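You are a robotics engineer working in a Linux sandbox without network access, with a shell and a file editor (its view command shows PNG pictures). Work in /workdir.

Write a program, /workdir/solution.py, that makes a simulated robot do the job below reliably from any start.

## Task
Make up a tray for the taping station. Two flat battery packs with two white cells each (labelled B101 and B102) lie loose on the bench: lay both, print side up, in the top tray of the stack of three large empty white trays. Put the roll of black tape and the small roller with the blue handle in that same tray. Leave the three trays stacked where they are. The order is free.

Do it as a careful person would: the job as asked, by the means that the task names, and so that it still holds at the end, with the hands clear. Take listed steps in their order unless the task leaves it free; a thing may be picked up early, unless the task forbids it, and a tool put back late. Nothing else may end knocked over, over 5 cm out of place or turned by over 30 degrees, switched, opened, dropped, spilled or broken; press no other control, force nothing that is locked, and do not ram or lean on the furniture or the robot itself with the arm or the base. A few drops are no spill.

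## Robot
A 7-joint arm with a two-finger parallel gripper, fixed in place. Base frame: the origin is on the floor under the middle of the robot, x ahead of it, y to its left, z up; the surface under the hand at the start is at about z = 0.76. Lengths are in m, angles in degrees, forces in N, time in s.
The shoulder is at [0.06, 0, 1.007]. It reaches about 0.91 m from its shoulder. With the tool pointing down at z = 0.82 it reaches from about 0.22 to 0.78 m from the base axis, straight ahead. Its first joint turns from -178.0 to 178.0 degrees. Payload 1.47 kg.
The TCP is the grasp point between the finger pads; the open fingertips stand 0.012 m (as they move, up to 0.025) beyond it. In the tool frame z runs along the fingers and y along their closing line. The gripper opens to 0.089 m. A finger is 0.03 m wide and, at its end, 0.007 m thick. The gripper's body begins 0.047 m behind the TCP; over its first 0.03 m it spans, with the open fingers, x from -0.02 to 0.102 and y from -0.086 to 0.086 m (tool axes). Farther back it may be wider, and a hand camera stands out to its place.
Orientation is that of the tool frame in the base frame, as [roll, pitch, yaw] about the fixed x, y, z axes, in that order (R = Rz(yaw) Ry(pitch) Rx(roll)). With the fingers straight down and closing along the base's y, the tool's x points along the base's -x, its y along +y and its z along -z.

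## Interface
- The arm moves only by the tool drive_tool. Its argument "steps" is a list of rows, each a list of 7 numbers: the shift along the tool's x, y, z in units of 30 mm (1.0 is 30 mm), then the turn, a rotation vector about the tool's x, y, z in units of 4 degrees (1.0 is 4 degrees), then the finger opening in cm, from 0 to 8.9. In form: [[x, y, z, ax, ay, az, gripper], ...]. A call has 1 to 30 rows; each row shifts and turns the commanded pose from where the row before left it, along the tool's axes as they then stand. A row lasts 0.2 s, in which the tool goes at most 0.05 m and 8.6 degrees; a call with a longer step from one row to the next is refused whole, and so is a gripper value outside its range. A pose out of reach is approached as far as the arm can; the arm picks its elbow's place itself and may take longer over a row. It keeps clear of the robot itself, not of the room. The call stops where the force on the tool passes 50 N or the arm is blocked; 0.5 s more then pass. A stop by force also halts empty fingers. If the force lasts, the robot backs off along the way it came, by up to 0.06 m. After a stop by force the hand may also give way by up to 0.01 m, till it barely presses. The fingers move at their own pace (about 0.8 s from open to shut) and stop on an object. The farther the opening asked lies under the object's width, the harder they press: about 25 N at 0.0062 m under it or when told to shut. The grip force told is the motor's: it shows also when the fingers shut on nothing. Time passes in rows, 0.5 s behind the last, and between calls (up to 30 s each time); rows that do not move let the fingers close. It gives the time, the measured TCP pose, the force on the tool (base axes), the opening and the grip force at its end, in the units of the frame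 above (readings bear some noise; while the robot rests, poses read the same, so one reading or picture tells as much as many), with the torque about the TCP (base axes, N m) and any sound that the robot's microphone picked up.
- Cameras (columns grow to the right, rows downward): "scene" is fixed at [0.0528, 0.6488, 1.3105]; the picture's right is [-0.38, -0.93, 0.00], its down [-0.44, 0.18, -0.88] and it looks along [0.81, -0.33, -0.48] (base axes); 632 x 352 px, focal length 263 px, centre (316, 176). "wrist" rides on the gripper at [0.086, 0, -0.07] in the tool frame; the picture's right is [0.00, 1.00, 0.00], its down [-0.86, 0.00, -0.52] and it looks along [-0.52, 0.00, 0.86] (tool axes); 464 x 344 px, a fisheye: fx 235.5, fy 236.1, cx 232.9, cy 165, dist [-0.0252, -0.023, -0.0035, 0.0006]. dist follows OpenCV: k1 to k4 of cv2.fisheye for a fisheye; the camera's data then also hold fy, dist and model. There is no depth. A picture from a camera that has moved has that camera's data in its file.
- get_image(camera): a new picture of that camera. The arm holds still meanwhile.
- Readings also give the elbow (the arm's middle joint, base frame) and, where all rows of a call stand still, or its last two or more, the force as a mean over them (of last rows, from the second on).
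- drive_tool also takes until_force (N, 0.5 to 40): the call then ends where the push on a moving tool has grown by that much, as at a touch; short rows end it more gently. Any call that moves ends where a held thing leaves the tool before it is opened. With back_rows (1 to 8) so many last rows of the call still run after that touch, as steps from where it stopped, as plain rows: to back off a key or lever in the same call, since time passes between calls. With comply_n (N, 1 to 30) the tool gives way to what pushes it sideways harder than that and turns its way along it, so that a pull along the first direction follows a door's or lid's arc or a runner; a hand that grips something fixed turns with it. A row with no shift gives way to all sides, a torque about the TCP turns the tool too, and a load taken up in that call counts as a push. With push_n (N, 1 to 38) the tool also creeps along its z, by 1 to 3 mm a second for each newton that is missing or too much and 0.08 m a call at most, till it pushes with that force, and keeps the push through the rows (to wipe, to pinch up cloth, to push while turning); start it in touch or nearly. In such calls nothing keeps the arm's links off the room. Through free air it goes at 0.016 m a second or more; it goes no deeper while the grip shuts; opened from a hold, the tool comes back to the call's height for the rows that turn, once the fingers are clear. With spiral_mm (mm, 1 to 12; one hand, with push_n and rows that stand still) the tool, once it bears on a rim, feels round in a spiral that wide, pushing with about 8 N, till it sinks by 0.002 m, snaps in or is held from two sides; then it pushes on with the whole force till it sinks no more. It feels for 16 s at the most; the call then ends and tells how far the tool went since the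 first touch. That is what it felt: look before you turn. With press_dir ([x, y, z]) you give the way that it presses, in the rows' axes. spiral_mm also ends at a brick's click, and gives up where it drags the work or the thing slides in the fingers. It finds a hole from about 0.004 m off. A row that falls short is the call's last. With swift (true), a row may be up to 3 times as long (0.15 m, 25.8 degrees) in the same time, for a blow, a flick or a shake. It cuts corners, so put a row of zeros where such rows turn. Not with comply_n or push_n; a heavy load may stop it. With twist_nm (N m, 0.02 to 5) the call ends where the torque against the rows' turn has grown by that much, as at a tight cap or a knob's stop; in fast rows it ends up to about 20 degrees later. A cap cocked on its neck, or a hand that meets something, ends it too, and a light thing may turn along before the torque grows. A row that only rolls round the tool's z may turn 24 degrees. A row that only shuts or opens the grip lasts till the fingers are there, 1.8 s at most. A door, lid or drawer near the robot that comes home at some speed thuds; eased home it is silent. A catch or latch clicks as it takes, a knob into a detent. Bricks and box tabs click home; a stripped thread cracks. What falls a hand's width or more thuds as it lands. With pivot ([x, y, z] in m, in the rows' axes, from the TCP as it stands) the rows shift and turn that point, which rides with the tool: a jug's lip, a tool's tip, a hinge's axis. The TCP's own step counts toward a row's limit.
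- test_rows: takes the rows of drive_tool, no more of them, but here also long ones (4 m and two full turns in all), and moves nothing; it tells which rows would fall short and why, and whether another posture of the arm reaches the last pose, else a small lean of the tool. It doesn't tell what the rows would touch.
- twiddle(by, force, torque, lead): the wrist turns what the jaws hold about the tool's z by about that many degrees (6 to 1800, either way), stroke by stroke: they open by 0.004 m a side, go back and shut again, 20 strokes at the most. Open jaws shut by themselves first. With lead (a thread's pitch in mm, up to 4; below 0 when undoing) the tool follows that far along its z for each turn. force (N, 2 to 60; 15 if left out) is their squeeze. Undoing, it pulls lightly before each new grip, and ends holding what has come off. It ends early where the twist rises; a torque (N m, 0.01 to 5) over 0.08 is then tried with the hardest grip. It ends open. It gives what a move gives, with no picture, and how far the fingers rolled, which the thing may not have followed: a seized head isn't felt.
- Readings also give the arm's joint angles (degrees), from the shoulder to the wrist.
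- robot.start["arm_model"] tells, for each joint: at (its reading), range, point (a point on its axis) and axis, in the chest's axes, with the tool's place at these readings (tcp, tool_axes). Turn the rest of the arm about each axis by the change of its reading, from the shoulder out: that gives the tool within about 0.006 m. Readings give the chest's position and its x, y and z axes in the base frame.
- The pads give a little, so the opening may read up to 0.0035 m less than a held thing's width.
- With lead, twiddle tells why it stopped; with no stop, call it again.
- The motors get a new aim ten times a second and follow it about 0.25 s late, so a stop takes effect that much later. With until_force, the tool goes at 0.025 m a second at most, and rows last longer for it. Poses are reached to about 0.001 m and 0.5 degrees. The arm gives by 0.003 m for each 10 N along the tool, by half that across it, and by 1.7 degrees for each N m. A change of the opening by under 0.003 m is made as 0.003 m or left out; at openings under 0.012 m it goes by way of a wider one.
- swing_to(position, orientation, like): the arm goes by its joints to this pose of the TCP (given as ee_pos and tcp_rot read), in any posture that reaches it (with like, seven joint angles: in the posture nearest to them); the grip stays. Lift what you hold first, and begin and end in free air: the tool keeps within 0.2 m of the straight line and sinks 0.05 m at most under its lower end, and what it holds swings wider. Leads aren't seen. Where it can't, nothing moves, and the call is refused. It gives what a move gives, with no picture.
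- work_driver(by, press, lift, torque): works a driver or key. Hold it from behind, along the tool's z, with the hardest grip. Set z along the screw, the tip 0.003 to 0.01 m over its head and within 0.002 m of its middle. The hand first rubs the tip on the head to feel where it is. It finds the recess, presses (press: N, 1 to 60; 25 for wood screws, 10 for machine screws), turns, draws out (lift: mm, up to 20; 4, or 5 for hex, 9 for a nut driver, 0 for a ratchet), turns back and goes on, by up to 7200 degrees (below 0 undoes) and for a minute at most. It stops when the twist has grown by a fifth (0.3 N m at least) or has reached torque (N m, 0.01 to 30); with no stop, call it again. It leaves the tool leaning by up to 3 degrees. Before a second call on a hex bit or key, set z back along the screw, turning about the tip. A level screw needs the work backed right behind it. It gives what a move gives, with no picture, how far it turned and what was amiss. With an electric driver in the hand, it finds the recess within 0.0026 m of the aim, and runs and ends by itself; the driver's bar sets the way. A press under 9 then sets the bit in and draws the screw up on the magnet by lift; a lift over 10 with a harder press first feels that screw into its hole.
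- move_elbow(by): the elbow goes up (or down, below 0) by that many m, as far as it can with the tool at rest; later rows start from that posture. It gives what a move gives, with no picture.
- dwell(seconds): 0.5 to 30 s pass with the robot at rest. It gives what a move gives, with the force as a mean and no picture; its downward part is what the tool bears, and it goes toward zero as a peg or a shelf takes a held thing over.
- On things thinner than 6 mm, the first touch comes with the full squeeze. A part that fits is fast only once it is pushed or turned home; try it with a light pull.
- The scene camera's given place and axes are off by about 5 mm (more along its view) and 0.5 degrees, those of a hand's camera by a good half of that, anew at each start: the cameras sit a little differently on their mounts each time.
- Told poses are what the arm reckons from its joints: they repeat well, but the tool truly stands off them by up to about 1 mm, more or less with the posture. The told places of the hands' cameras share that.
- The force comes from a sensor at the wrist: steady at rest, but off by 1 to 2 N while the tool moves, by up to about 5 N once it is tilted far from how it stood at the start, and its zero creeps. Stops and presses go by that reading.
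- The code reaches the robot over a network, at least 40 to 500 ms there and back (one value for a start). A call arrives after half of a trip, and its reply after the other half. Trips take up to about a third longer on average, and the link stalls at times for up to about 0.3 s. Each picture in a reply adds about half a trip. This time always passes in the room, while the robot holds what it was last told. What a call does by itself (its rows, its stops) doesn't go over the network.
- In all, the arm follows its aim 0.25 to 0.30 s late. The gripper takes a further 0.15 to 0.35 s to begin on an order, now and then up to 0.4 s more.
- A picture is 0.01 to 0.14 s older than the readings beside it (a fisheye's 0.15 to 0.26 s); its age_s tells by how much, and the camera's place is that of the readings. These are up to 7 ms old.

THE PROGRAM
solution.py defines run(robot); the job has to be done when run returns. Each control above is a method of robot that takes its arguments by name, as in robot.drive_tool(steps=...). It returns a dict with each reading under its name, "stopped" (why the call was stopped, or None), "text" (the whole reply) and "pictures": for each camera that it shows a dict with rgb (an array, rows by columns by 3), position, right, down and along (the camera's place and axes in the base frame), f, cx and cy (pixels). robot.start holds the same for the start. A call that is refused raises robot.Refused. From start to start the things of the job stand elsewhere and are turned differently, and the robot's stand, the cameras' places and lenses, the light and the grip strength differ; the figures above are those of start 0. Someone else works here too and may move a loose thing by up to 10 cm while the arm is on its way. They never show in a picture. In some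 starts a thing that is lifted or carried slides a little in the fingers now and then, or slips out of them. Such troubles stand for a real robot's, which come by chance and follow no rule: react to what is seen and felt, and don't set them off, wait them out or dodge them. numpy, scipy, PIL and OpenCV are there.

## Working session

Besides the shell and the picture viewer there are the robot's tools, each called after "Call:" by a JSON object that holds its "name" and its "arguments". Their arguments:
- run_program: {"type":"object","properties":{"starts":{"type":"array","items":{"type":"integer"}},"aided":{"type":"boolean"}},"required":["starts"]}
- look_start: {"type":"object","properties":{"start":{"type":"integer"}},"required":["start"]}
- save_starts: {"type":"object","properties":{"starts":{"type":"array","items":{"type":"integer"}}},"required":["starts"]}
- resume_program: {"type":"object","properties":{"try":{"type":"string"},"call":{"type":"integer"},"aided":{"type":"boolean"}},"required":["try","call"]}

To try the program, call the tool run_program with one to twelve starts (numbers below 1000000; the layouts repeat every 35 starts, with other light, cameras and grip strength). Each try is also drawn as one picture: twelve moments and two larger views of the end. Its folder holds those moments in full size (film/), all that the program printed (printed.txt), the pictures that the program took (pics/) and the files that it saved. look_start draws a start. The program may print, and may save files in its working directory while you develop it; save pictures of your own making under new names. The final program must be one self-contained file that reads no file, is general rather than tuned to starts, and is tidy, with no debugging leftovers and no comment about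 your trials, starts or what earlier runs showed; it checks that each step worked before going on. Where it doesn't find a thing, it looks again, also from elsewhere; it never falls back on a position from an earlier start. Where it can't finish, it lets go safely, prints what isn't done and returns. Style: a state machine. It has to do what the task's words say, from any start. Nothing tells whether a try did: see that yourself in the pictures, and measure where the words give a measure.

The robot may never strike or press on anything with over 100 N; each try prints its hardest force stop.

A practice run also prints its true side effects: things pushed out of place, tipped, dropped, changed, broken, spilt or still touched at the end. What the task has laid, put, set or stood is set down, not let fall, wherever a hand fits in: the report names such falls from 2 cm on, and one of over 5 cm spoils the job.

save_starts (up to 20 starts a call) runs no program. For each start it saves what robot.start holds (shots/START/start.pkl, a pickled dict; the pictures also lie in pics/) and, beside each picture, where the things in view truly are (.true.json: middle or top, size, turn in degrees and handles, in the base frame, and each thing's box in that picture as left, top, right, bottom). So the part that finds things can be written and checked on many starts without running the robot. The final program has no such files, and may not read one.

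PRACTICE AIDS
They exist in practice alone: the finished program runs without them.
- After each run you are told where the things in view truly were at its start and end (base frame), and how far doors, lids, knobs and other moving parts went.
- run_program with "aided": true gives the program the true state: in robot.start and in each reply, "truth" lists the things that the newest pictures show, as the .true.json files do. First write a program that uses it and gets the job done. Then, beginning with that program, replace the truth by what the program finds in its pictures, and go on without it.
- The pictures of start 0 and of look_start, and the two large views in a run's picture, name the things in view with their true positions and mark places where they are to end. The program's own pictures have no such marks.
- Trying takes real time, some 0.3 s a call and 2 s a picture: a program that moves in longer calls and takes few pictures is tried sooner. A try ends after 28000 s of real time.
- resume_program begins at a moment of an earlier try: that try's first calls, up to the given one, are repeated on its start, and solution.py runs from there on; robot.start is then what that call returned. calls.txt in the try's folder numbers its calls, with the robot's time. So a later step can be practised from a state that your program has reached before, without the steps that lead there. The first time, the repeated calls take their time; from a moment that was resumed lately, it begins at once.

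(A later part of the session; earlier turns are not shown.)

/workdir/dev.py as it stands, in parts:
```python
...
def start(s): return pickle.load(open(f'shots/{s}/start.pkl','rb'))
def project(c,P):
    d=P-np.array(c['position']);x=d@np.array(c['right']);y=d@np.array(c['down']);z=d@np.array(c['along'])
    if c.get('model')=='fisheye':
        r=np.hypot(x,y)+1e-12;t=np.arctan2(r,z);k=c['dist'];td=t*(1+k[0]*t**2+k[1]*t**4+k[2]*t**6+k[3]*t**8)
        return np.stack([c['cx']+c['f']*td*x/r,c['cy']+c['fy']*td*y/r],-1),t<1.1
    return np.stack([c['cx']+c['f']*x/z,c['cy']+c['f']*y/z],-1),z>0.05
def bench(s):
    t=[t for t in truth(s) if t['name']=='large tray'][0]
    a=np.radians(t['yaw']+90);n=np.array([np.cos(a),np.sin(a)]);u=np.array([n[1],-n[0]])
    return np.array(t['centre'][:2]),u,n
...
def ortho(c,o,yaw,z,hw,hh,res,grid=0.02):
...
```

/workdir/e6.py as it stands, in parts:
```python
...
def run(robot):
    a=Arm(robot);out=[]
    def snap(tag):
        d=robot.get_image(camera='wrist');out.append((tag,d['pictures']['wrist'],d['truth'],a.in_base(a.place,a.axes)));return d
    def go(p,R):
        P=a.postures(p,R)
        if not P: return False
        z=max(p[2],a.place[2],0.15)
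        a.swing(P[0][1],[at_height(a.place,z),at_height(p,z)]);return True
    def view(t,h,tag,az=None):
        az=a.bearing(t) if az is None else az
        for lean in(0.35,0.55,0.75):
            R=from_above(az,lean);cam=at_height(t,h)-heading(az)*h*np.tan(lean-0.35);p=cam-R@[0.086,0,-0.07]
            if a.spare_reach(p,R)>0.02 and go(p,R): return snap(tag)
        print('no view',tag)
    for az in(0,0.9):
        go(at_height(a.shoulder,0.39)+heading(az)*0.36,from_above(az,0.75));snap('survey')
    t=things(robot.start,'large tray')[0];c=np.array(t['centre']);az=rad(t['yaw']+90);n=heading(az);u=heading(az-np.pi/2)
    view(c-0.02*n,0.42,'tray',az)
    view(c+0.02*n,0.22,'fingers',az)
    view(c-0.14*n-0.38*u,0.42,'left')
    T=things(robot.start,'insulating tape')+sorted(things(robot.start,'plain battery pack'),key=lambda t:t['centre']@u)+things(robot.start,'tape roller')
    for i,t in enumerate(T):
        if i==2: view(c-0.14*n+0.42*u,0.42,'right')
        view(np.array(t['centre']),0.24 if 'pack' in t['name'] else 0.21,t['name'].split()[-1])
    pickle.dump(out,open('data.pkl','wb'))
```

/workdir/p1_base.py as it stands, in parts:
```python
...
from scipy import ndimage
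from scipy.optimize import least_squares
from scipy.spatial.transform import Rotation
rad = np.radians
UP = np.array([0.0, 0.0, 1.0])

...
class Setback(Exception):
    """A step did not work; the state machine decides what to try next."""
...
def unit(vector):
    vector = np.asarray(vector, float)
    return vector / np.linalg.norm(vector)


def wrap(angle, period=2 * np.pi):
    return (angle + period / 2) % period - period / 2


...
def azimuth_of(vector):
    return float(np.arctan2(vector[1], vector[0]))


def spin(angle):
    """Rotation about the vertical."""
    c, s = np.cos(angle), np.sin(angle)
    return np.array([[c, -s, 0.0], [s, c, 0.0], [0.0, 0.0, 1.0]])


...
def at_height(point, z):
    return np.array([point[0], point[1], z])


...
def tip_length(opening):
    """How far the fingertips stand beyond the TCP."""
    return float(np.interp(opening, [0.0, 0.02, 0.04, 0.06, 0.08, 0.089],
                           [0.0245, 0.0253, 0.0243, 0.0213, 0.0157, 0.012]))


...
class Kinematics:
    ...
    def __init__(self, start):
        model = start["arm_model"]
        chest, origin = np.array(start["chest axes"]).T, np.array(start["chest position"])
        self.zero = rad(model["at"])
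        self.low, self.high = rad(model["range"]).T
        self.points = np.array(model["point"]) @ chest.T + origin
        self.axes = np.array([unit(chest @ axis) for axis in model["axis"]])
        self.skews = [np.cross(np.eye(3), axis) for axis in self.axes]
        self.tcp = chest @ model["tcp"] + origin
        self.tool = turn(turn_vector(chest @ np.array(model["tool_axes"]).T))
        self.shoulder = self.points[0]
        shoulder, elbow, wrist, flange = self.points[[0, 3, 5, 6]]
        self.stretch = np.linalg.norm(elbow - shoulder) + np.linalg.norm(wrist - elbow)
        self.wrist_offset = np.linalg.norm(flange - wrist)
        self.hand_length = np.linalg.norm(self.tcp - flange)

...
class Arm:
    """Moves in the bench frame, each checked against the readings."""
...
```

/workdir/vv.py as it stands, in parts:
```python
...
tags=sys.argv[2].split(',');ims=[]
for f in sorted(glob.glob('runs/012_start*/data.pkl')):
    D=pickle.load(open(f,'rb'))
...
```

View /workdir/v/a.png

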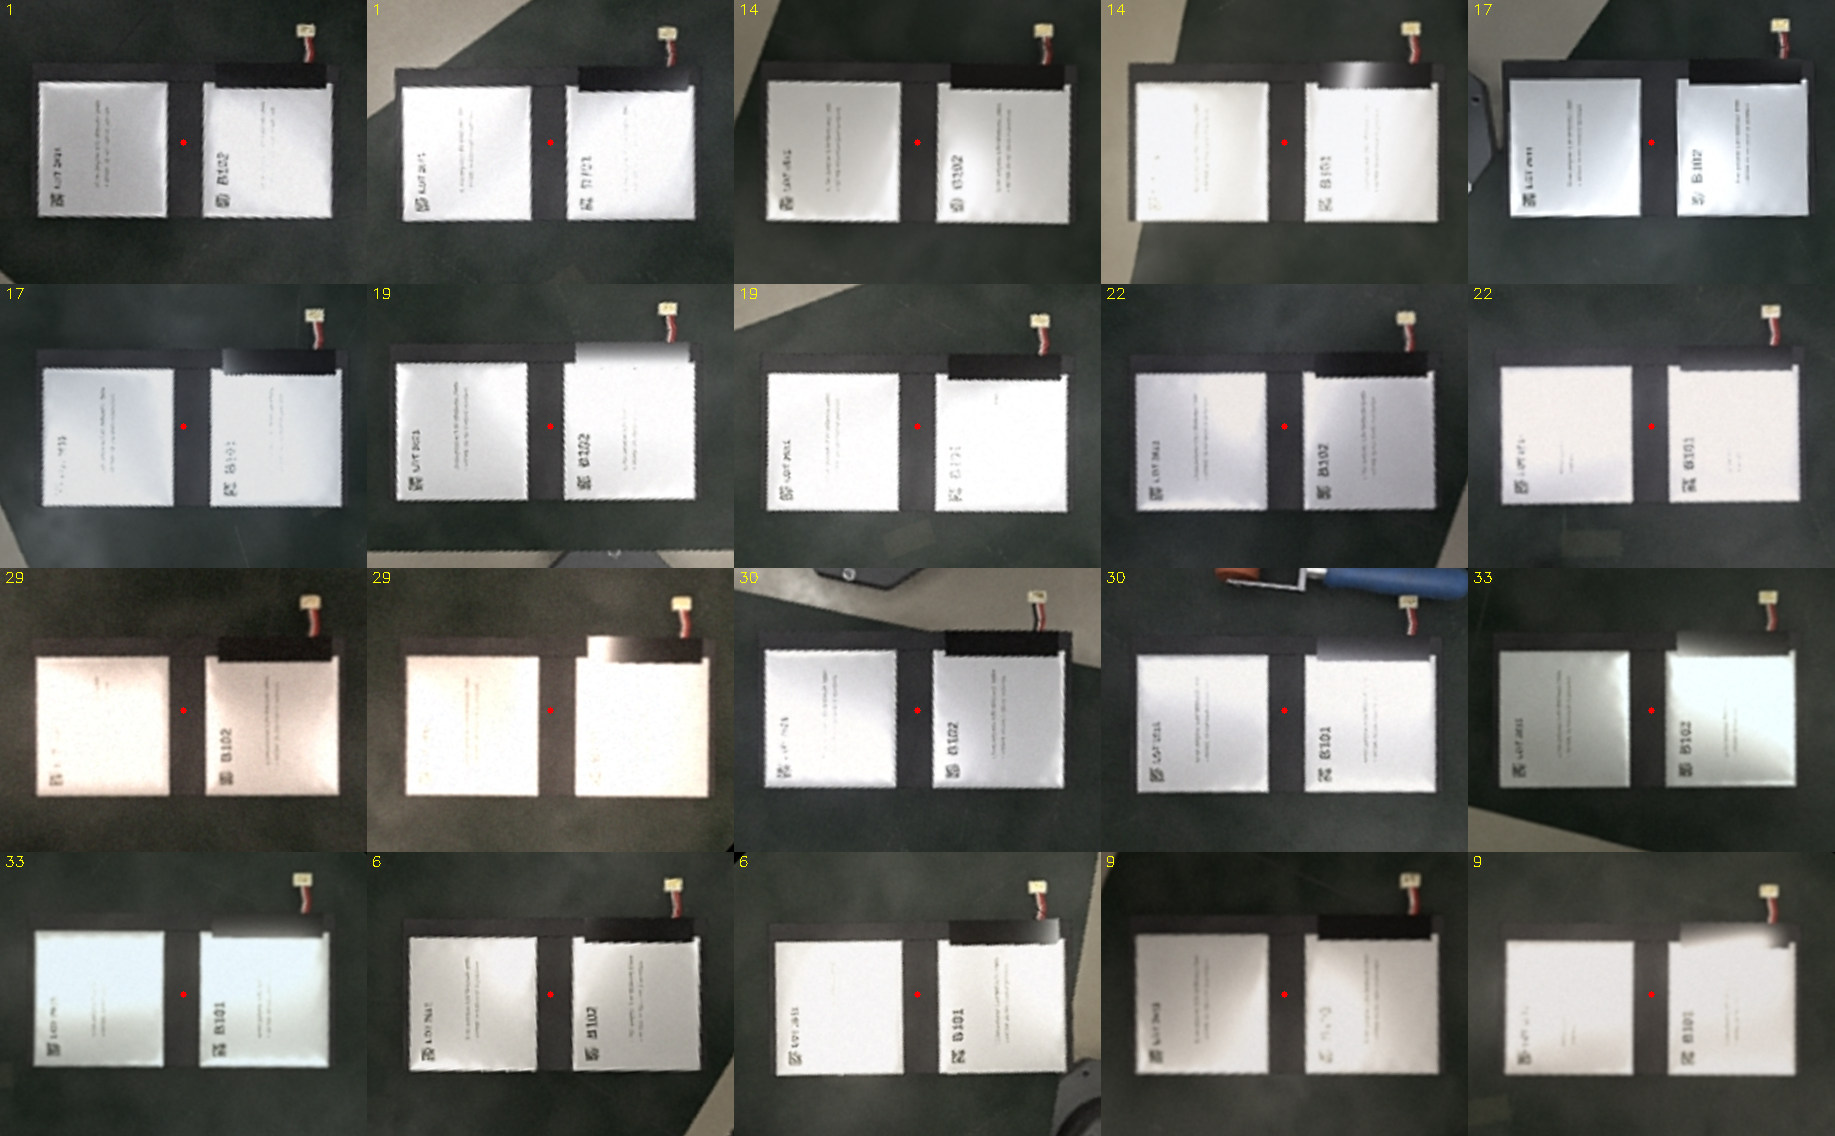

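```bash
cd /workdir && cat > vv2.py <<'E'
import pickle,sys,cv2,numpy as np,glob,dev
ims=[];F=[]
for f in sorted(glob.glob('runs/012_start*/data.pkl')):
    D=pickle.load(open(f,'rb'));row=[]
    for tag,c,T,_ in D:
        if tag=='fingers': F.append(c['rgb'])
        if tag not in('tape','roller'): continue
        t=[t for t in T if t['name'].endswith(tag)][0]
        im=dev.ortho(c,t['centre'],t['yaw'],0.779 if tag=='tape' else 0.77,0.05 if tag=='tape' else 0.1,0.05,0.0005,grid=1);cv2.putText(im,f.split('/')[1][9:],(4,14),0,0.5,(0,255,255));row.append(im)
    ims.append(np.hstack(row))
cols=3
while len(ims)%cols: ims.append(ims[0]*0)
cv2.imwrite('v/a.png',np.vstack([np.hstack(ims[i:i+cols]) for i in range(0,len(ims),cols)]))
for f in sorted(glob.glob('runs/012_start*/data.pkl')):
    c=pickle.load(open(f,'rb'))[0][1];print({k:c[k] for k in('f','fy','cx','cy')},c['rgb'].shape)
E
python3 vv2.py; python3 - <<'E'
import sys;sys.path.insert(0,'/workdir')
import os;os.chdir('/workdir')
import dev
print({(dev.start(s)['pictures']['wrist']['f'],dev.start(s)['pictures']['wrist']['cx']) for s in range(35)})
E
```

```text
{'f': 235.5, 'fy': 236.1, 'cx': 232.9, 'cy': 165.0} (344, 464, 3)
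{'f': 235.5, 'fy': 236.1, 'cx': 232.9, 'cy': 165.0} (344, 464, 3)
{'f': 235.5, 'fy': 236.1, 'cx': 232.9, 'cy': 165.0} (344, 464, 3)
{'f': 235.5, 'fy': 236.1, 'cx': 232.9, 'cy': 165.0} (344, 464, 3)
{'f': 235.5, 'fy': 236.1, 'cx': 232.9, 'cy': 165.0} (344, 464, 3)
{'f': 235.5, 'fy': 236.1, 'cx': 232.9, 'cy': 165.0} (344, 464, 3)
{'f': 235.5, 'fy': 236.1, 'cx': 232.9, 'cy': 165.0} (344, 464, 3)
{'f': 235.5, 'fy': 236.1, 'cx': 232.9, 'cy': 165.0} (344, 464, 3)
{'f': 235.5, 'fy': 236.1, 'cx': 232.9, 'cy': 165.0} (344, 464, 3)
{'f': 235.5, 'fy': 236.1, 'cx': 232.9, 'cy': 165.0} (344, 464, 3)
{(235.5, 232.9)}
```

View /workdir/v/a.png

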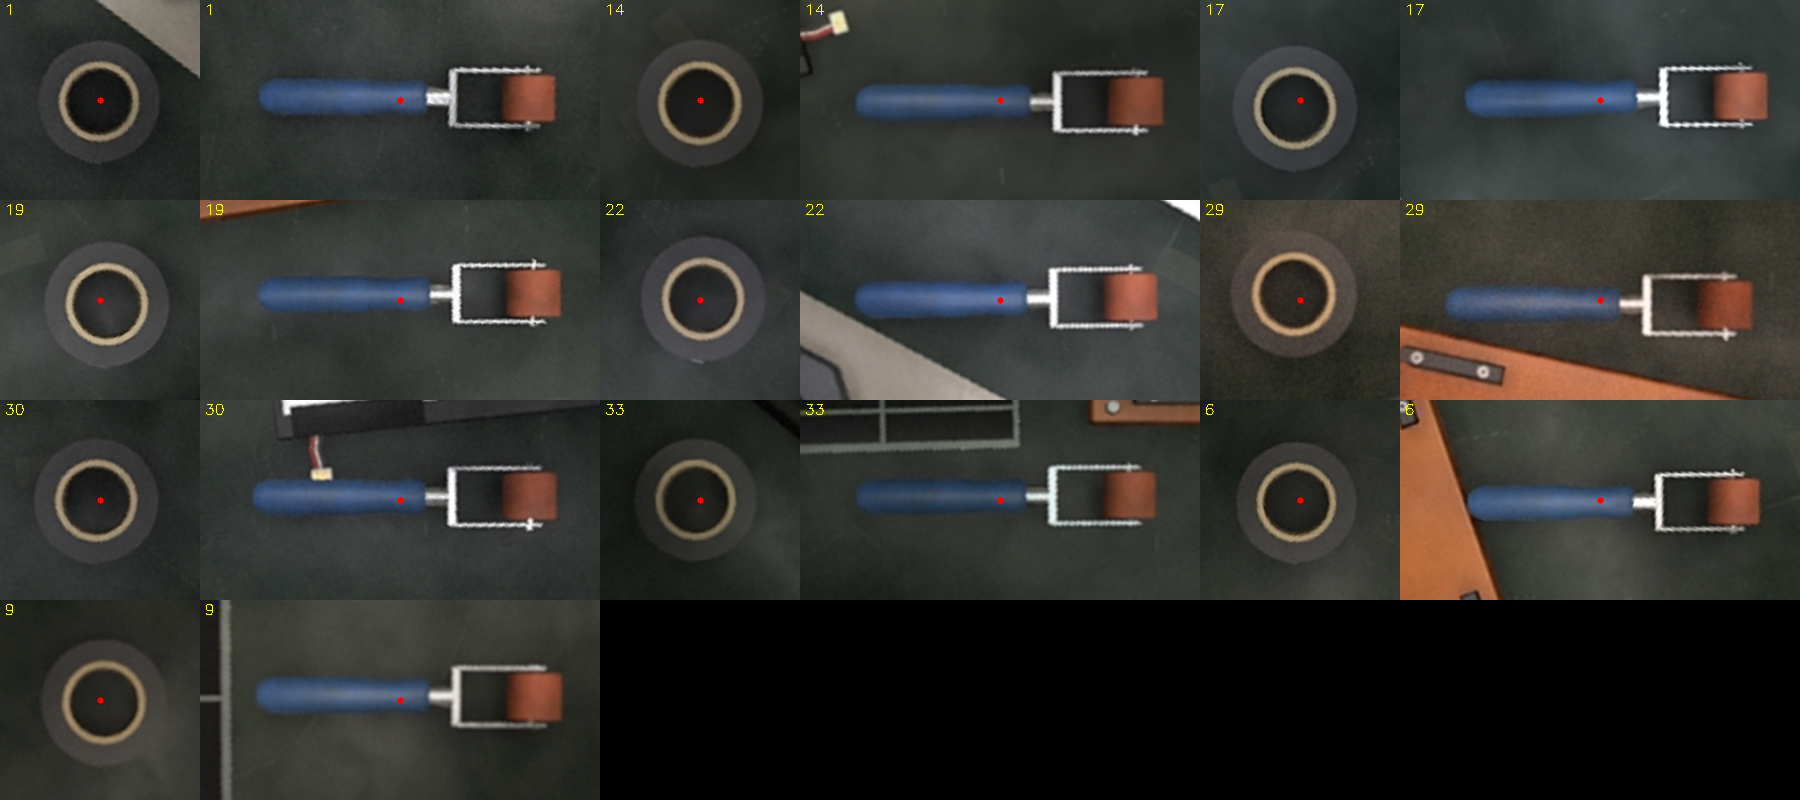

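```bash
cd /workdir && cat > vv2.py <<'E'
import pickle,sys,cv2,numpy as np,glob,dev
ims=[]
for f in sorted(glob.glob('runs/012_start*/data.pkl'))[:6]:
    D=pickle.load(open(f,'rb'))
    for tag,c,T,(p,R) in D:
        if tag=='fingers':
            im=cv2.resize(c['rgb'][180:320,70:400,::-1],None,fx=2.8,fy=2.8,interpolation=cv2.INTER_CUBIC)
            im=(255*(im/255.)**0.6).astype('u1')
            for s in(1,-1):
                P=np.array([[0.015,s*0.0445,0.012],[-0.015,s*0.0445,0.012],[0.015,s*0.051,0.012],[0.015,s*0.0445,-0.02],[-0.015,s*0.0445,-0.02],[0.015,s*0.051,-0.02]])
                q,_=dev.project(c,P@R.T+p)
                for x,y in q: cv2.circle(im,(int((x-70+.5)*2.8),int((y-180+.5)*2.8)),2,(0,0,255),-1)
            ims.append(im)
cols=2
cv2.imwrite('v/a.png',np.vstack([np.hstack(ims[i:i+cols]) for i in range(0,len(ims),cols)]))
E
python3 vv2.py
```

```text
(no output)
```

View /workdir/v/a.png

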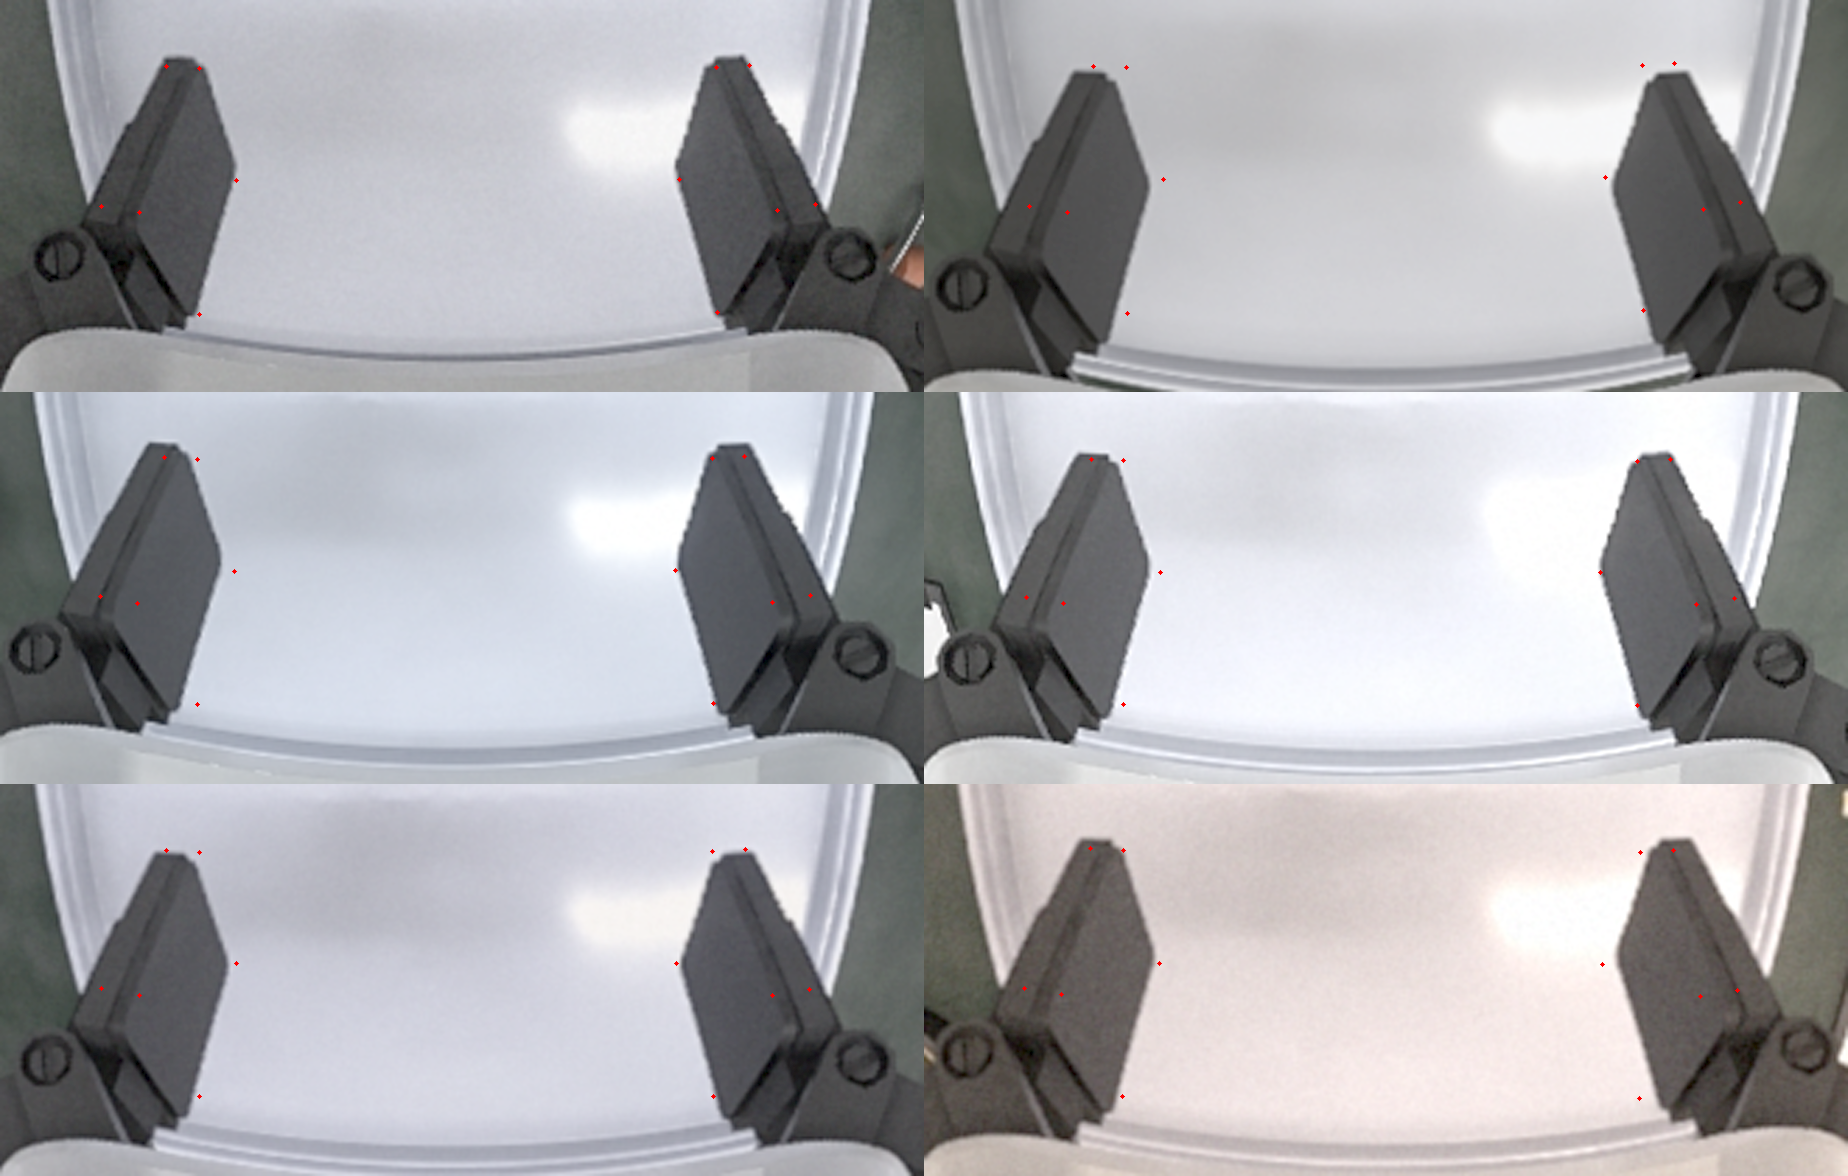

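```bash
cd /workdir && cat > p2_vision.py <<'E'


# ---------------------------------------------------------------- the things and how they look

GREY = np.array([1, 1, 1], np.float32) / 3
WARMTH = np.array([1, 0, -1], np.float32)
REDNESS = np.array([1, -1, 0], np.float32)

TRAY_FLOOR = 0.029
TRAY_RIM = 0.043
POCKET_HALF = (0.130, 0.089)
POCKET_OFFSET = 0.0933
LEAD_MIDDLE = (0.074, 0.061)
LEAD_HALF = (0.007, 0.014)


def within(x, y, half_x, half_y):
    return (np.abs(x) < half_x) & (np.abs(y) < half_y)


def tray_pattern(x, y, _):
    return np.select([within(x, y, 0.136, 0.188), within(x, y, 0.16, 0.212)], [1.0, 0.0], np.nan)


def pack_pattern(x, y, on_white):
    """Two white cells in a dark frame; the glossy strip by the lead is left out."""
    return np.select([within(x - 0.051, y - 0.04, 0.034, 0.009),
                      within(np.abs(x) - 0.0497, y + 0.005, 0.0392, 0.041),
                      within(x, y, 0.0935, 0.0475),
                      within(x, y, 0.103, 0.057) & (on_white | (y < 0.0475))],
                     [np.nan, 1.0, 0.0, 0.9 * on_white], np.nan)


def tape_pattern(x, y, _):
    """The tan core."""
    radius = np.hypot(x, y)
    return np.select([np.abs(radius - 0.0187) < 0.0024, radius < 0.03], [1.0, 0.0], np.nan)


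def roller_pattern(x, y, _):
    """The blue handle and the orange wheel."""
    return np.select([within(x + 0.028, y, 0.041, 0.008), within(x - 0.065, y, 0.013, 0.0115),
                      within(x - 0.004, y, 0.08, 0.017)], [-1.0, 1.4, 0.0], np.nan)


@dataclass(frozen=True)
class Kind:
    """A thing's outline, and its pattern: in which colour mix, how high, how fine, how alike."""
    half: tuple
    rounding: float
    pattern: object
    channel: object
    height: float
    pitch: float
    turns: object
    likeness: float
    contrast: float


TRAY = Kind((0.1425, 0.195), 0.0, tray_pattern, GREY, TRAY_RIM, 0.01, rad(range(0, 180, 6)), 0.8, 0.25)
PACK = Kind((0.095, 0.0475), 0.0, pack_pattern, GREY, 0.0055, 0.004, rad(range(0, 360, 6)), 0.7, 0.2)
TAPE = Kind((0.031, 0.031), 0.031, tape_pattern, WARMTH, 0.019, 0.0016, [0.0], 0.55, 0.04)
ROLLER = Kind((0.078, 0.016), 0.0, roller_pattern, WARMTH, 0.011, 0.004, rad(range(0, 360, 8)), 0.7, 0.08)


@dataclass(frozen=True, eq=False)
class Outline:
    """A rectangle with rounded corners, lying level."""
    middle: np.ndarray
    yaw: float
    half: tuple
    rounding: float = 0.0

    def point(self, x, y, z=0.0):
        return self.middle + np.stack(np.broadcast_arrays(x, y, z), axis=-1) @ spin(self.yaw).T

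    def part(self, middle, half, z=0.0):
        return Outline(self.point(*middle, z), self.yaw, half)

    def distance(self, points):
        """From the points to the outline, seen from above; below zero inside."""
        own = (points[..., :2] - self.middle[:2]) @ spin(self.yaw)[:2, :2]
        x, y = np.moveaxis(np.abs(own) - self.half + self.rounding, -1, 0)
        return np.hypot(np.maximum(x, 0), np.maximum(y, 0)) + np.minimum(np.maximum(x, y), 0) - self.rounding

    def border(self):
        """Points all round the outline."""
        ring = np.array([(x, y) for x in np.linspace(-1, 1, 5) for y in np.linspace(-1, 1, 5)
                         if max(abs(x), abs(y)) == 1])
        outward = ring / np.linalg.norm(ring, axis=1, keepdims=True)
        return self.point(*(ring * (np.array(self.half) - self.rounding) + self.rounding * outward).T)


def clearance(points, outlines):
    return np.min([np.ones(points.shape[:-1])] + [outline.distance(points) for outline in outlines], axis=0)


def lattice(half, pitch):
    return np.meshgrid(*[pitch * np.arange(-np.ceil(reach / pitch), np.ceil(reach / pitch) + 1) for reach in half])


def compare(total, seen, picture, used, pattern):
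    """Correlation and contrast of a picture against a pattern, and the share of it in sight."""
    count = np.maximum(total(seen, used), 1.0)
    picture_mean, pattern_mean = total(picture, used) / count, total(seen, pattern) / count
    both = total(picture, pattern) / count - picture_mean * pattern_mean
    picture_spread = np.maximum(total(picture ** 2, used) / count - picture_mean ** 2, 1e-4)
    pattern_spread = np.maximum(total(seen, pattern ** 2) / count - pattern_mean ** 2, 0.05)
    return both / np.sqrt(picture_spread * pattern_spread), both / pattern_spread, count / used.sum()


def masked(values):
    return np.isfinite(values).astype(np.float32), np.nan_to_num(values).astype(np.float32)


# ---------------------------------------------------------------- seeing

class View:
    """A picture of the hand camera, read at points of the bench frame."""

    FIELD = 1.05

    def __init__(self, picture, arm, offset, white):
        axes = np.column_stack([picture["right"], picture["down"], picture["along"]])
        place, self.axes = arm.in_bench(np.array(picture["position"]), axes)
        self.place = place + arm.axes @ offset
        self.lens = picture
        self.whole = (picture["rgb"] / white).astype(np.float32)
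        hand = np.zeros(self.whole.shape[:2], np.uint8)
        inner, tip = arm.opening / 2 - 0.004, tip_length(arm.opening) + 0.003
        finger = [(x, y, z) for x in (-0.019, 0.019)
                  for y, z in [(inner, tip), (inner + 0.016, tip), (inner, -0.03), (inner + 0.03, -0.03)]]
        body = [(x, y, z) for x, z in [(0.016, -0.022), (-0.03, -0.06)] for y in (0.0, 0.03, 0.06, 0.1)]
        for corners in (finger, body):
            for side in (1, -1):
                pixels = self.project(arm.place + (np.array(corners) * [1, side, 1]) @ arm.axes.T)[0]
                cv2.fillConvexPoly(hand, cv2.convexHull(pixels.astype(np.int32)), 1)
        self.clear = np.where(hand[..., None], np.float32(np.nan), self.whole)

    def project(self, points):
        """The pixels of the points and their angles off the fisheye's axis."""
        lens, local = self.lens, (points - self.place) @ self.axes
        across = np.hypot(local[..., 0], local[..., 1]) + 1e-9
        angle = np.arctan2(across, local[..., 2])
        scale = angle * np.polyval([*lens["dist"][::-1], 1.0], angle ** 2) / across
        return local[..., :2] * scale[..., None] * [lens["f"], lens["fy"]] + [lens["cx"], lens["cy"]], angle

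    def colours(self, points, with_hand=False):
        """The colours at a grid of points; NaN where a point is out of sight."""
        pixels, angle = self.project(points)
        pixels[angle > self.FIELD] = -10
        return cv2.remap(self.whole if with_hand else self.clear, pixels.astype(np.float32), None,
                         cv2.INTER_LINEAR, borderValue=(np.nan,) * 3)

    def patch(self, outline, pitch):
        return self.colours(outline.point(*lattice(outline.half, pitch)))

    def darkening(self, points, directions, reach, pitch, with_hand=False):
        """How far from each point, along its direction, the picture darkens most, and how steeply."""
        steps = np.arange(-reach, reach, pitch)
        grey = self.colours(points[:, None] + steps[:, None] * directions[:, None], with_hand) @ GREY
        slope = np.nan_to_num(ndimage.gaussian_filter1d(grey, 3.0, order=1, mode="nearest"))
        return steps[slope.argmin(axis=1)], -slope.min(axis=1)

    def find(self, kind, area, in_sight=0.8):
        """The things of a kind with their middles in the area and lying at its height, best first."""
        on_white = bool(area.middle[2] > TRAY_FLOOR / 2)
        x, y = lattice([np.hypot(*kind.half) * 1.12 - 0.5 * kind.rounding] * 2, kind.pitch)
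        points = area.point(*lattice(np.array(area.half) + x.max(), kind.pitch), kind.height)
        plan = masked(self.colours(points) @ kind.channel)
        scores = []
        for yaw in kind.turns:
            c, s = np.cos(yaw), np.sin(yaw)
            likeness, contrast, share = compare(lambda a, b: cv2.matchTemplate(a, b, cv2.TM_CCORR), *plan,
                                                *masked(kind.pattern(c * x + s * y, c * y - s * x, on_white)))
            scores.append(likeness * (share > in_sight) * (contrast > 0.7 * kind.contrast))
        best, turns = np.max(scores, axis=0), np.argmax(scores, axis=0)
        middles = points[len(x) // 2:, len(x) // 2:][:best.shape[0], :best.shape[1]] - kind.height * UP
        found = []
        for _ in range(4):
            peak = np.unravel_index(best.argmax(), best.shape)
            if best[peak] < 0.8 * kind.likeness:
                break
            guess = Outline(middles[peak], area.yaw + kind.turns[turns[peak]], kind.half, kind.rounding)
            best[guess.distance(middles) < min(kind.half)] = 0
            thing, likeness, contrast = self._refine(kind, guess, on_white)
            if likeness > kind.likeness and contrast > kind.contrast:
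                found.append(self._lead_side(thing) if kind is PACK and not on_white else thing)
        return found

    def _refine(self, kind, guess, on_white):
        pitch, size = kind.pitch / 4, np.hypot(*kind.half)
        x, y = lattice(np.array(kind.half) * 1.2, pitch)
        pattern = masked(kind.pattern(x, y, on_white))
        plan = self.patch(guess.part((0, 0), np.array(kind.half) * 1.2 + 16 * pitch, kind.height), pitch) @ kind.channel

        def rate(change):
            rotation = spin(change[2] * pitch / size)[:2, :2]
            shift = change[:2] + np.array(plan.shape[::-1]) // 2 - rotation @ (np.array(x.shape[::-1]) // 2)
            cut = cv2.warpAffine(plan, np.column_stack([rotation, shift]), x.shape[::-1],
                                 flags=cv2.INTER_LINEAR | cv2.WARP_INVERSE_MAP, borderValue=np.nan)
            return compare(np.vdot, *masked(cut), *pattern)

        simplex = np.vstack([np.zeros(3), 2 * np.eye(3)])
        change = minimize(lambda change: -rate(change)[0], np.zeros(3), method="Nelder-Mead",
                          options={"initial_simplex": simplex, "xatol": 0.1, "fatol": 1e-3}).x
        thing = Outline(guess.point(*change[:2] * pitch), guess.yaw + change[2] * pitch / size,
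                        kind.half, kind.rounding)
        return thing, *rate(change)[:2]

    def _lead_side(self, pack):
        """The cells look alike either way round: the red lead and the printed codes tell which it is."""
        def evidence(way):
            def spread(middle, half, channel, low, high):
                values = self.patch(way.part(middle, half, PACK.height), 0.001) @ channel
                if np.isfinite(values).mean() < 0.7:
                    return np.nan
                return np.nanpercentile(values, high) - np.nanpercentile(values, low)

            return np.array([3 * spread((0.074, 0.054), (0.014, 0.006), REDNESS, 30, 92),
                             spread((-0.075, -0.034), (0.008, 0.007), GREY, 10, 90),
                             spread((0.024, -0.034), (0.008, 0.007), GREY, 10, 90)])

        turned = Outline(pack.point(0.0, -0.01), pack.yaw + np.pi, pack.half)
        return max(pack, turned, key=lambda way: np.nansum(evidence(way) - [0.12, 0.06, 0.06]))

    def camera_offset(self, arm):
        """How far the camera sits off its told place, from the open fingers' outline against white."""
        points, inward = [], []
        for side in (1, -1):
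            corners = arm.place + (FINGER_CORNERS * [1, side, 1]) @ arm.axes.T
            for first, last in zip(corners, corners[1:]):
                for point in np.linspace(first, last, 9)[2:-2]:
                    normal = unit(np.cross(last - first, point - self.place))
                    points.append(point)
                    inward.append(normal * np.sign(normal @ (corners.mean(axis=0) - point)))
        inward = np.array(inward)
        gaps, _ = self.darkening(np.array(points), inward, 0.006, 0.0001, with_hand=True)
        fit = least_squares(lambda offset: inward @ offset + gaps, np.zeros(3), loss="soft_l1", f_scale=3e-4, gtol=1e-14)
        return arm.axes.T @ fit.x


FINGER_CORNERS = np.array([(0.015, 0.051, 0.0), (0.015, 0.051, 0.012), (0.015, 0.0445, 0.012),
                           (-0.015, 0.0445, 0.012), (-0.015, 0.0445, -0.02)])
E
sed -i 's/^from scipy.optimize import least_squares/from scipy.optimize import least_squares, minimize/' p1_base.py
cat > tv.py <<'E'
import pickle,glob,time,dev,sys
exec(open('p1_base.py').read());exec(open('p2_vision.py').read())
class FA:
    def __init__(s,st,pose,opening=0.0889):
        c,u,n=dev.bench(st%35);s.origin=np.array([*(c-0.27*n),0.76]);s.frame=spin(azimuth_of(u));s.opening=opening
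        s.place,s.axes=s.in_bench(*pose)
    in_bench=Arm.in_bench
def load():
    for f in sorted(glob.glob('runs/012_start*/data.pkl')):
        yield int(f.split('/')[1][9:]),pickle.load(open(f,'rb'))
def tr(a,t):
    p,R=a.in_bench(np.array(t['centre']),spin(rad(t['yaw'])));return p,azimuth_of(R[:,0])
LOG=[]
_r=View._refine
def _ref(s,*a):
    r=_r(s,*a);LOG.append((round(float(r[1]),2),round(float(r[2]),2)));return r
View._refine=_ref
KIND={'plain battery pack':PACK,'insulating tape':TAPE,'tape roller':ROLLER,'large tray':TRAY}
if __name__=='__main__':
  out=[]
  for st,D in load():
    d=[d for d in D if d[0]=='fingers'][0];a=FA(st,d[3]);white=np.median(d[1]['rgb'][20:100,150:320].reshape(-1,3),axis=0)
    off=np.zeros(3)
    for _ in range(4): off+=View(d[1],a,off,white).camera_offset(a)
    print(st,'offset',(off*1000).round(1),white)
    for tag,c,T,pose in D:
        if tag not in('tape','pack','roller','tray'): continue
        a=FA(st,pose);t=min([t for t in T if t['name'].endswith(tag) and t['name'] in KIND],key=lambda t:np.linalg.norm(np.array(t['centre'])-c['position']))
        p,y=tr(a,t);res=[]
        for o in(0*off,off):
            v=View(c,a,o,white);LOG.clear();t0=time.time()
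            F=v.find(KIND[t['name']],Outline(at_height(p,0)+[0.013,-0.021,0],0,(0.12,0.12)))
            res.append((((F[0].middle-p)[:2]@spin(azimuth_of(a.axes[:,0]))[:2,:2]*1000).round(1),round(np.degrees(wrap(F[0].yaw-y)),1)) if F else None)
        print('  ',tag,*res,LOG,round(time.time()-t0,2))
E
python3 tv.py | sed 's/array//g;s/np.float64//g'
```

```text
1 offset [-0.3  0.6 -2.6] [182. 185. 199.]
   tray (([ 0.1, -1.4]), (-0.1)) (([-1.5, -2. ]), (-0.1)) [(0.93, 0.74)] 0.09
   tape (([ 0.7, -0.4]), (144.3)) (([-0.4, -1. ]), (143.8)) [(0.91, 0.18)] 0.03
   pack (([ 0.6, -0.8]), (-0.4)) (([-0.8, -1.4]), (-0.6)) [(0.94, 0.79)] 0.29
   pack (([ 1.8, -1. ]), (0.5)) (([ 0.7, -1.6]), (0.4)) [(0.97, 0.92)] 0.3
   roller (([ 1.1, -1.4]), (-0.5)) (([-0.7, -2.1]), (-0.4)) [(0.95, 0.27), (0.84, 0.24), (0.74, 0.15), (0.71, 0.14)] 0.06
14 offset [-3.1  0.8  4.9] [196. 197. 204.]
   tray (([2.8, 0.5]), (0.0)) (([-1.8, -0.2]), (-0.2)) [(0.93, 0.7)] 0.1
   tape (([1.3, 0.5]), (127.4)) (([ 0.1, -0.3]), (128.1)) [(0.92, 0.17)] 0.02
   pack (([ 0.1, -2.1]), (-1.0)) (([-1. , -2.6]), (-1.3)) [(0.94, 0.73)] 0.26
   pack (([1.9, 0.3]), (-0.3)) (([ 0.2, -0.2]), (-0.0)) [(0.95, 0.81)] 0.27
   roller (([-0.6,  2.3]), (0.1)) (([-1. ,  0.1]), (0.2)) [(0.96, 0.23), (0.76, 0.13), (0.75, 0.12), (0.85, 0.2)] 0.05
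17 offset [-4.1  1.3  0.8] [208. 219. 238.]
   tray (([ 3. , -1.1]), (-0.0)) (([-0.4, -1.6]), (0.0)) [(0.94, 0.67)] 0.09
   tape (([4.5, 1.4]), (107.4)) (([0.8, 0.1]), (108.6)) [(0.92, 0.16)] 0.03
   pack (([4.1, 1.2]), (0.2)) (([ 0.6, -0.6]), (-0.3)) [(0.94, 0.7)] 0.27
   pack (([5.6, 0.2]), (-1.0)) (([ 1.7, -0.7]), (-0.1)) [(0.98, 0.7)] 0.27
   roller (([4.5, 2.5]), (0.6)) (([0.2, 1.1]), (0.6)) [(0.94, 0.25), (0.74, 0.14), (0.74, 0.14), (0.71, 0.14)] 0.05
19 offset [-2.4  1.2  0.8] [252. 254. 255.]
   tray (([4.9, 1.1]), (0.0)) (([2.2, 0.7]), (0.1)) [(0.94, 0.62)] 0.09
   tape (([3.3, 1.7]), (-161.6)) (([1.3, 0.5]), (-161.6)) [(0.92, 0.14)] 0.02
   pack (([2.6, 2.4]), (0.0)) (([0.7, 1.1]), (0.1)) [(0.96, 0.66)] 0.28
   pack (([4.4, 2.4]), (-0.5)) (([2.3, 1.1]), (-0.4)) [(0.98, 0.68)] 0.28
   roller (([3.5, 0.5]), (0.4)) (([ 1.3, -0.3]), (0.4)) [(0.96, 0.21), (0.77, 0.11), (0.75, 0.12), (0.91, 0.2)] 0.05
22 offset [-1.8  0.3  2.5] [209. 210. 225.]
   tray (([2.8, 0.7]), (0.1)) (([1.6, 0.3]), (0.2)) [(0.94, 0.63)] 0.09
   tape (([1. , 1.1]), (-124.5)) (([0.1, 0.7]), (-125.6)) [(0.91, 0.16)] 0.02
   pack (([1.1, 4.2]), (-0.4)) (([0.2, 3.8]), (-0.0)) [(0.93, 0.66)] 0.27
   pack (([-0.6,  0.6]), (0.0)) (([-1.2,  0.5]), (0.5)) [(0.98, 0.76)] 0.28
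   roller (([0.5, 1.1]), (0.5)) (([-1.,  1.]), (0.4)) [(0.95, 0.27), (0.89, 0.24), (0.75, 0.15), (0.7, 0.14)] 0.06
29 offset [-4.7 -1.   2.3] [252. 233. 230.]
   tray (([ 5. , -1.7]), (-0.0)) (([2. , 0.7]), (-0.1)) [(0.93, 0.62)] 0.1
   tape (([ 4.5, -0.8]), (21.5)) (([0.8, 0.2]), (20.5)) [(0.92, 0.16)] 0.03
   pack (([ 5.4, -1.4]), (-0.9)) (([ 1.7, -0.5]), (-0.5)) [(0.93, 0.69)] 0.28
   pack (([ 6.4, -1.8]), (-0.7)) (([ 2.4, -0.4]), (-0.5)) [(0.98, 0.71)] 0.29
   roller (([ 3.4, -0.3]), (-0.4)) (([ 0.4, -0.1]), (-0.5)) [(0.95, 0.2), (0.77, 0.11), (0.87, 0.17), (0.73, 0.18)] 0.06
30 offset [-0.9 -2.2  2.2] [195. 197. 213.]
   tray (([ 0.6, -3.2]), (-0.3)) (([-0.1, -1. ]), (-0.2)) [(0.93, 0.71)] 0.09
   tape (([-1. , -1.8]), (-171.4)) (([-1.1,  0.4]), (-172.2)) [(0.91, 0.17)] 0.03
   pack (([-0.1, -2.1]), (-0.4)) (([-0.3,  0.2]), (-0.2)) [(0.95, 0.79)] 0.28
   pack (([-1.7, -3. ]), (-0.2)) (([-1.8, -0.8]), (-0.2)) [(0.96, 0.8)] 0.28
   roller (([-1.1, -1.6]), (0.3)) (([-0.8, -0. ]), (0.3)) [(0.93, 0.23), (0.76, 0.12), (0.88, 0.2), (0.72, 0.23)] 0.06
33 offset [-1.7  1.  -0.8] [184. 191. 195.]
   tray (([2.5, 1.5]), (0.1)) (([0.6, 0.5]), (0.1)) [(0.91, 0.67)] 0.1
   tape (([0.4, 2.4]), (-39.1)) (([-1.4,  1.4]), (-40.0)) [(0.9, 0.15)] 0.03
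   pack (([1.1, 2. ]), (0.1)) (([-0.9,  1. ]), (0.1)) [(0.88, 0.75)] 0.27
   pack (([0.5, 2.1]), (-0.3)) (([-1.4,  1.1]), (-0.3)) [(0.95, 0.85)] 0.26
   roller (([2. , 1.4]), (0.4)) (([0.1, 0.3]), (0.4)) [(0.95, 0.23), (0.8, 0.15), (0.83, 0.2), (0.83, 0.21)] 0.06
6 offset [ 4.  -0.8 -2.8] [210. 209. 213.]
   tray (([-2.6,  1.5]), (0.1)) (([0.5, 2.5]), (0.1)) [(0.95, 0.68)] 0.09
   tape (([-2.1, -0.4]), (-99.7)) (([0.6, 0.4]), (-100.9)) [(0.91, 0.16)] 0.02
   pack (([-2.1,  1. ]), (0.2)) (([0.7, 2.1]), (0.1)) [(0.95, 0.7)] 0.28
   pack (([-2.8,  0.8]), (1.0)) (([-0.5,  2. ]), (0.4)) [(0.94, 0.76)] 0.28
   roller (([-4.3, -0.7]), (-0.0)) (([-1.7, -0. ]), (0.0)) [(0.89, 0.25), (0.79, 0.16), (0.73, 0.13), (0.69, 0.12)] 0.05
9 offset [-2.5 -2.3  3.2] [206. 201. 202.]
   tray (([ 3. , -1.4]), (-0.1)) (([0. , 1.2]), (-0.1)) [(0.92, 0.67)] 0.09
   tape (([ 1.7, -1.2]), (-101.9)) (([0.4, 1.1]), (-100.1)) [(0.93, 0.16)] 0.02
   pack (([ 1. , -2.3]), (-0.1)) (([-0.1,  0.7]), (-0.0)) [(0.93, 0.67)] 0.27
   pack (([-2.8, -1.3]), (-0.1)) (([-3.7,  1.3]), (0.0)) [(0.93, 0.73)] 0.26
   roller (([-0.3, -2.9]), (-0.4)) (([-0.6, -0. ]), (-0.5)) [(0.95, 0.25), (0.78, 0.15), (0.83, 0.21), (0.94, 0.24)] 0.07
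```

```bash
cd /workdir && python3 - <<'E'
s=open('p2_vision.py').read()
s=s.replace('''

FINGER_CORNERS = np.array([(0.015, 0.051, 0.0), (0.015, 0.051, 0.012), (0.015, 0.0445, 0.012),
                           (-0.015, 0.0445, 0.012), (-0.015, 0.0445, -0.02)])
''','''
    def front_edge(self, near, far):
        """The line where the light floor gives way to the dark top, as its v at u = 0 and its angle."""
        u = self.place[0] + np.arange(-0.6, 0.6, 0.012)
        points = np.column_stack([u, np.full_like(u, (near + far) / 2), np.zeros_like(u)])
        gaps, steepness = self.darkening(points, np.tile(AWAY, (len(u), 1)), (far - near) / 2, 0.0007)
        u, v = u[steepness > 0.008], (points[:, 1] + gaps)[steepness > 0.008]
        lines = [np.abs(v - v[i] - slope * (u - u[i])) < 0.003
                 for i in range(len(u)) for slope in np.arange(-0.2, 0.2, 0.005)]
        on_line = max(lines, key=np.sum, default=np.zeros(0))
        if on_line.sum() < 20:
            raise Setback("the bench's edge is not in sight")
        slope, intercept = np.polyfit(u[on_line], v[on_line], 1)
        return intercept, np.arctan(slope)
''')
s=s.replace('''LEAD_HALF = (0.007, 0.014)
''','''LEAD_HALF = (0.007, 0.014)
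FINGER_CORNERS = np.array([(0.015, 0.051, 0.0), (0.015, 0.051, 0.012), (0.015, 0.0445, 0.012),
                           (-0.015, 0.0445, 0.012), (-0.015, 0.0445, -0.02)])
''')
open('p2_vision.py','w').write(s)
s=open('p1_base.py').read()
s=s.replace("UP = np.array([0.0, 0.0, 1.0])","RIGHT, AWAY, UP = np.eye(3)")
open('p1_base.py','w').write(s)
E
cat > tv2.py <<'E'
from tv import *
for st,D in load():
    d=[d for d in D if d[0]=='fingers'][0];a=FA(st,d[3]);white=np.median(d[1]['rgb'][20:100,150:320].reshape(-1,3),axis=0)
    off=np.zeros(3)
    for _ in range(4): off+=View(d[1],a,off,white).camera_offset(a)
    print(st)
    for tag,c,T,pose in D:
        a=FA(st,pose)
        if tag=='survey':
            v=View(c,a,0*off,np.percentile(c['rgb'],97));LOG.clear();t0=time.time()
            F=v.find(TRAY,Outline(at_height(v.place,0),0,(0.6,0.6)),0.7)
            print('  survey',[((f.middle[:2]-[0,.27]).round(3),round(np.degrees(wrap(f.yaw,np.pi)))) for f in F],LOG,round(time.time()-t0,2))
        v=View(c,a,off,white)
        if tag=='tray': e=v.front_edge(-0.12,0.06);print('  edge',round(e[0]*1000,1),np.degrees(e[1]).round(2))
        if tag in('left','right'):
            r=[];t0=time.time()
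            for K in(PACK,TAPE,ROLLER):
                LOG.clear();F=v.find(K,Outline(np.array([-0.35 if tag=='left' else 0.4,0.14,0]),0,(0.35,0.2)),0.7);r.append((len(F),LOG[:2]))
            print('  ',tag,r,round(time.time()-t0,2))
E
python3 tv2.py | sed 's/array//g;s/np.float64//g'
```

```text
1
  survey [(([-0.001, -0.008]), 0)] [(0.9, 0.62)] 0.06
  survey [(([-0.005,  0.001]), 0)] [(0.87, 0.54), (0.78, 0.56)] 0.07
  edge 6.6 -0.18
   left [(1, [(0.95, 0.78)]), (1, [(0.82, 0.13)]), (0, [(0.72, 0.07), (0.7, 0.06)])] 0.28
   right [(1, [(0.96, 0.85)]), (0, []), (4, [(0.91, 0.23), (0.9, 0.24)])] 0.24
14
  survey [(([0.003, 0.003]), 0)] [(0.85, 0.5)] 0.05
  survey [(([-0.004, -0.001]), 0)] [(0.87, 0.58)] 0.05
  edge 5.4 -0.14
   left [(1, [(0.96, 0.62)]), (1, [(0.84, 0.12)]), (0, [(0.71, 0.06)])] 0.22
   right [(1, [(0.95, 0.79)]), (0, []), (4, [(0.94, 0.23), (0.77, 0.14)])] 0.21
17
  survey [(([-0.001,  0.004]), 0)] [(0.89, 0.57)] 0.05
  survey [(([-0.005,  0.006]), 0)] [(0.89, 0.58)] 0.05
  edge 7.1 -0.13
   left [(1, [(0.94, 0.69)]), (1, [(0.86, 0.14)]), (0, [(0.7, 0.06), (0.68, 0.06)])] 0.24
   right [(1, [(0.96, 0.72)]), (0, []), (4, [(0.92, 0.23), (0.75, 0.13)])] 0.24
19
  survey [(([-0.003, -0.005]), 0)] [(0.87, 0.54)] 0.05
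  survey [(([-0.009,  0.004]), 0)] [(0.9, 0.55), (0.69, 0.49)] 0.07
  edge 9.2 0.18
   left [(1, [(0.96, 0.67)]), (1, [(0.83, 0.11)]), (0, [])] 0.24
   right [(1, [(0.97, 0.66)]), (0, []), (4, [(0.93, 0.22), (0.77, 0.13)])] 0.23
22
  survey [(([-0.002, -0.001]), 0)] [(0.91, 0.6)] 0.06
  survey [(([-0.007, -0.003]), 1)] [(0.9, 0.57)] 0.05
  edge 9.3 0.07
   left [(1, [(0.96, 0.71)]), (1, [(0.83, 0.13)]), (0, [(0.7, 0.07), (0.68, 0.06)])] 0.25
   right [(1, [(0.98, 0.68)]), (0, []), (4, [(0.93, 0.23), (0.76, 0.13)])] 0.24
29
  survey [(([0.014, 0.013]), 1)] [(0.88, 0.51)] 0.06
  survey [(([-0.004,  0.005]), 0)] [(0.9, 0.58)] 0.06
  edge 9.5 -0.04
   left [(1, [(0.96, 0.7)]), (1, [(0.76, 0.11)]), (0, [(0.7, 0.05), (0.61, 0.06)])] 0.27
   right [(1, [(0.96, 0.68)]), (0, []), (4, [(0.92, 0.22), (0.78, 0.14)])] 0.24
30
  survey [(([ 0.006, -0.   ]), 0)] [(0.89, 0.59)] 0.06
  survey [(([-0.004, -0.   ]), 0)] [(0.91, 0.6)] 0.06
  edge 7.6 -0.29
   left [(1, [(0.94, 0.76)]), (1, [(0.85, 0.14)]), (0, [(0.7, 0.07), (0.71, 0.06)])] 0.27
   right [(1, [(0.96, 0.81)]), (0, []), (4, [(0.93, 0.22), (0.76, 0.12)])] 0.27
33
  survey [(([0.006, 0.007]), 1)] [(0.88, 0.52)] 0.06
  survey [(([-0.001, -0.   ]), 0)] [(0.91, 0.66)] 0.06
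  edge 7.9 0.12
   left [(1, [(0.89, 0.63)]), (1, [(0.82, 0.12)]), (0, [])] 0.25
   right [(1, [(0.97, 0.91), (0.54, 0.15)]), (0, []), (4, [(0.92, 0.24), (0.84, 0.22)])] 0.27
6
  survey [(([-0.003, -0.003]), 0)] [(0.94, 0.65)] 0.06
  survey [(([-0.011, -0.008]), 0)] [(0.93, 0.63), (0.75, 0.52)] 0.07
  edge 8.0 0.35
   left [(1, [(0.95, 0.67)]), (1, [(0.84, 0.12)]), (0, [])] 0.25
   right [(1, [(0.96, 0.77)]), (0, []), (4, [(0.89, 0.25), (0.75, 0.14)])] 0.26
9
  survey [(([ 0.004, -0.001]), 0)] [(0.89, 0.55)] 0.06
  survey [(([-0.002, -0.   ]), 0)] [(0.89, 0.58)] 0.06
  edge 6.7 -0.15
   left [(1, [(0.94, 0.68)]), (1, [(0.79, 0.1)]), (0, [])] 0.24
   right [(1, [(0.96, 0.73)]), (0, []), (4, [(0.92, 0.23), (0.87, 0.22)])] 0.26
```

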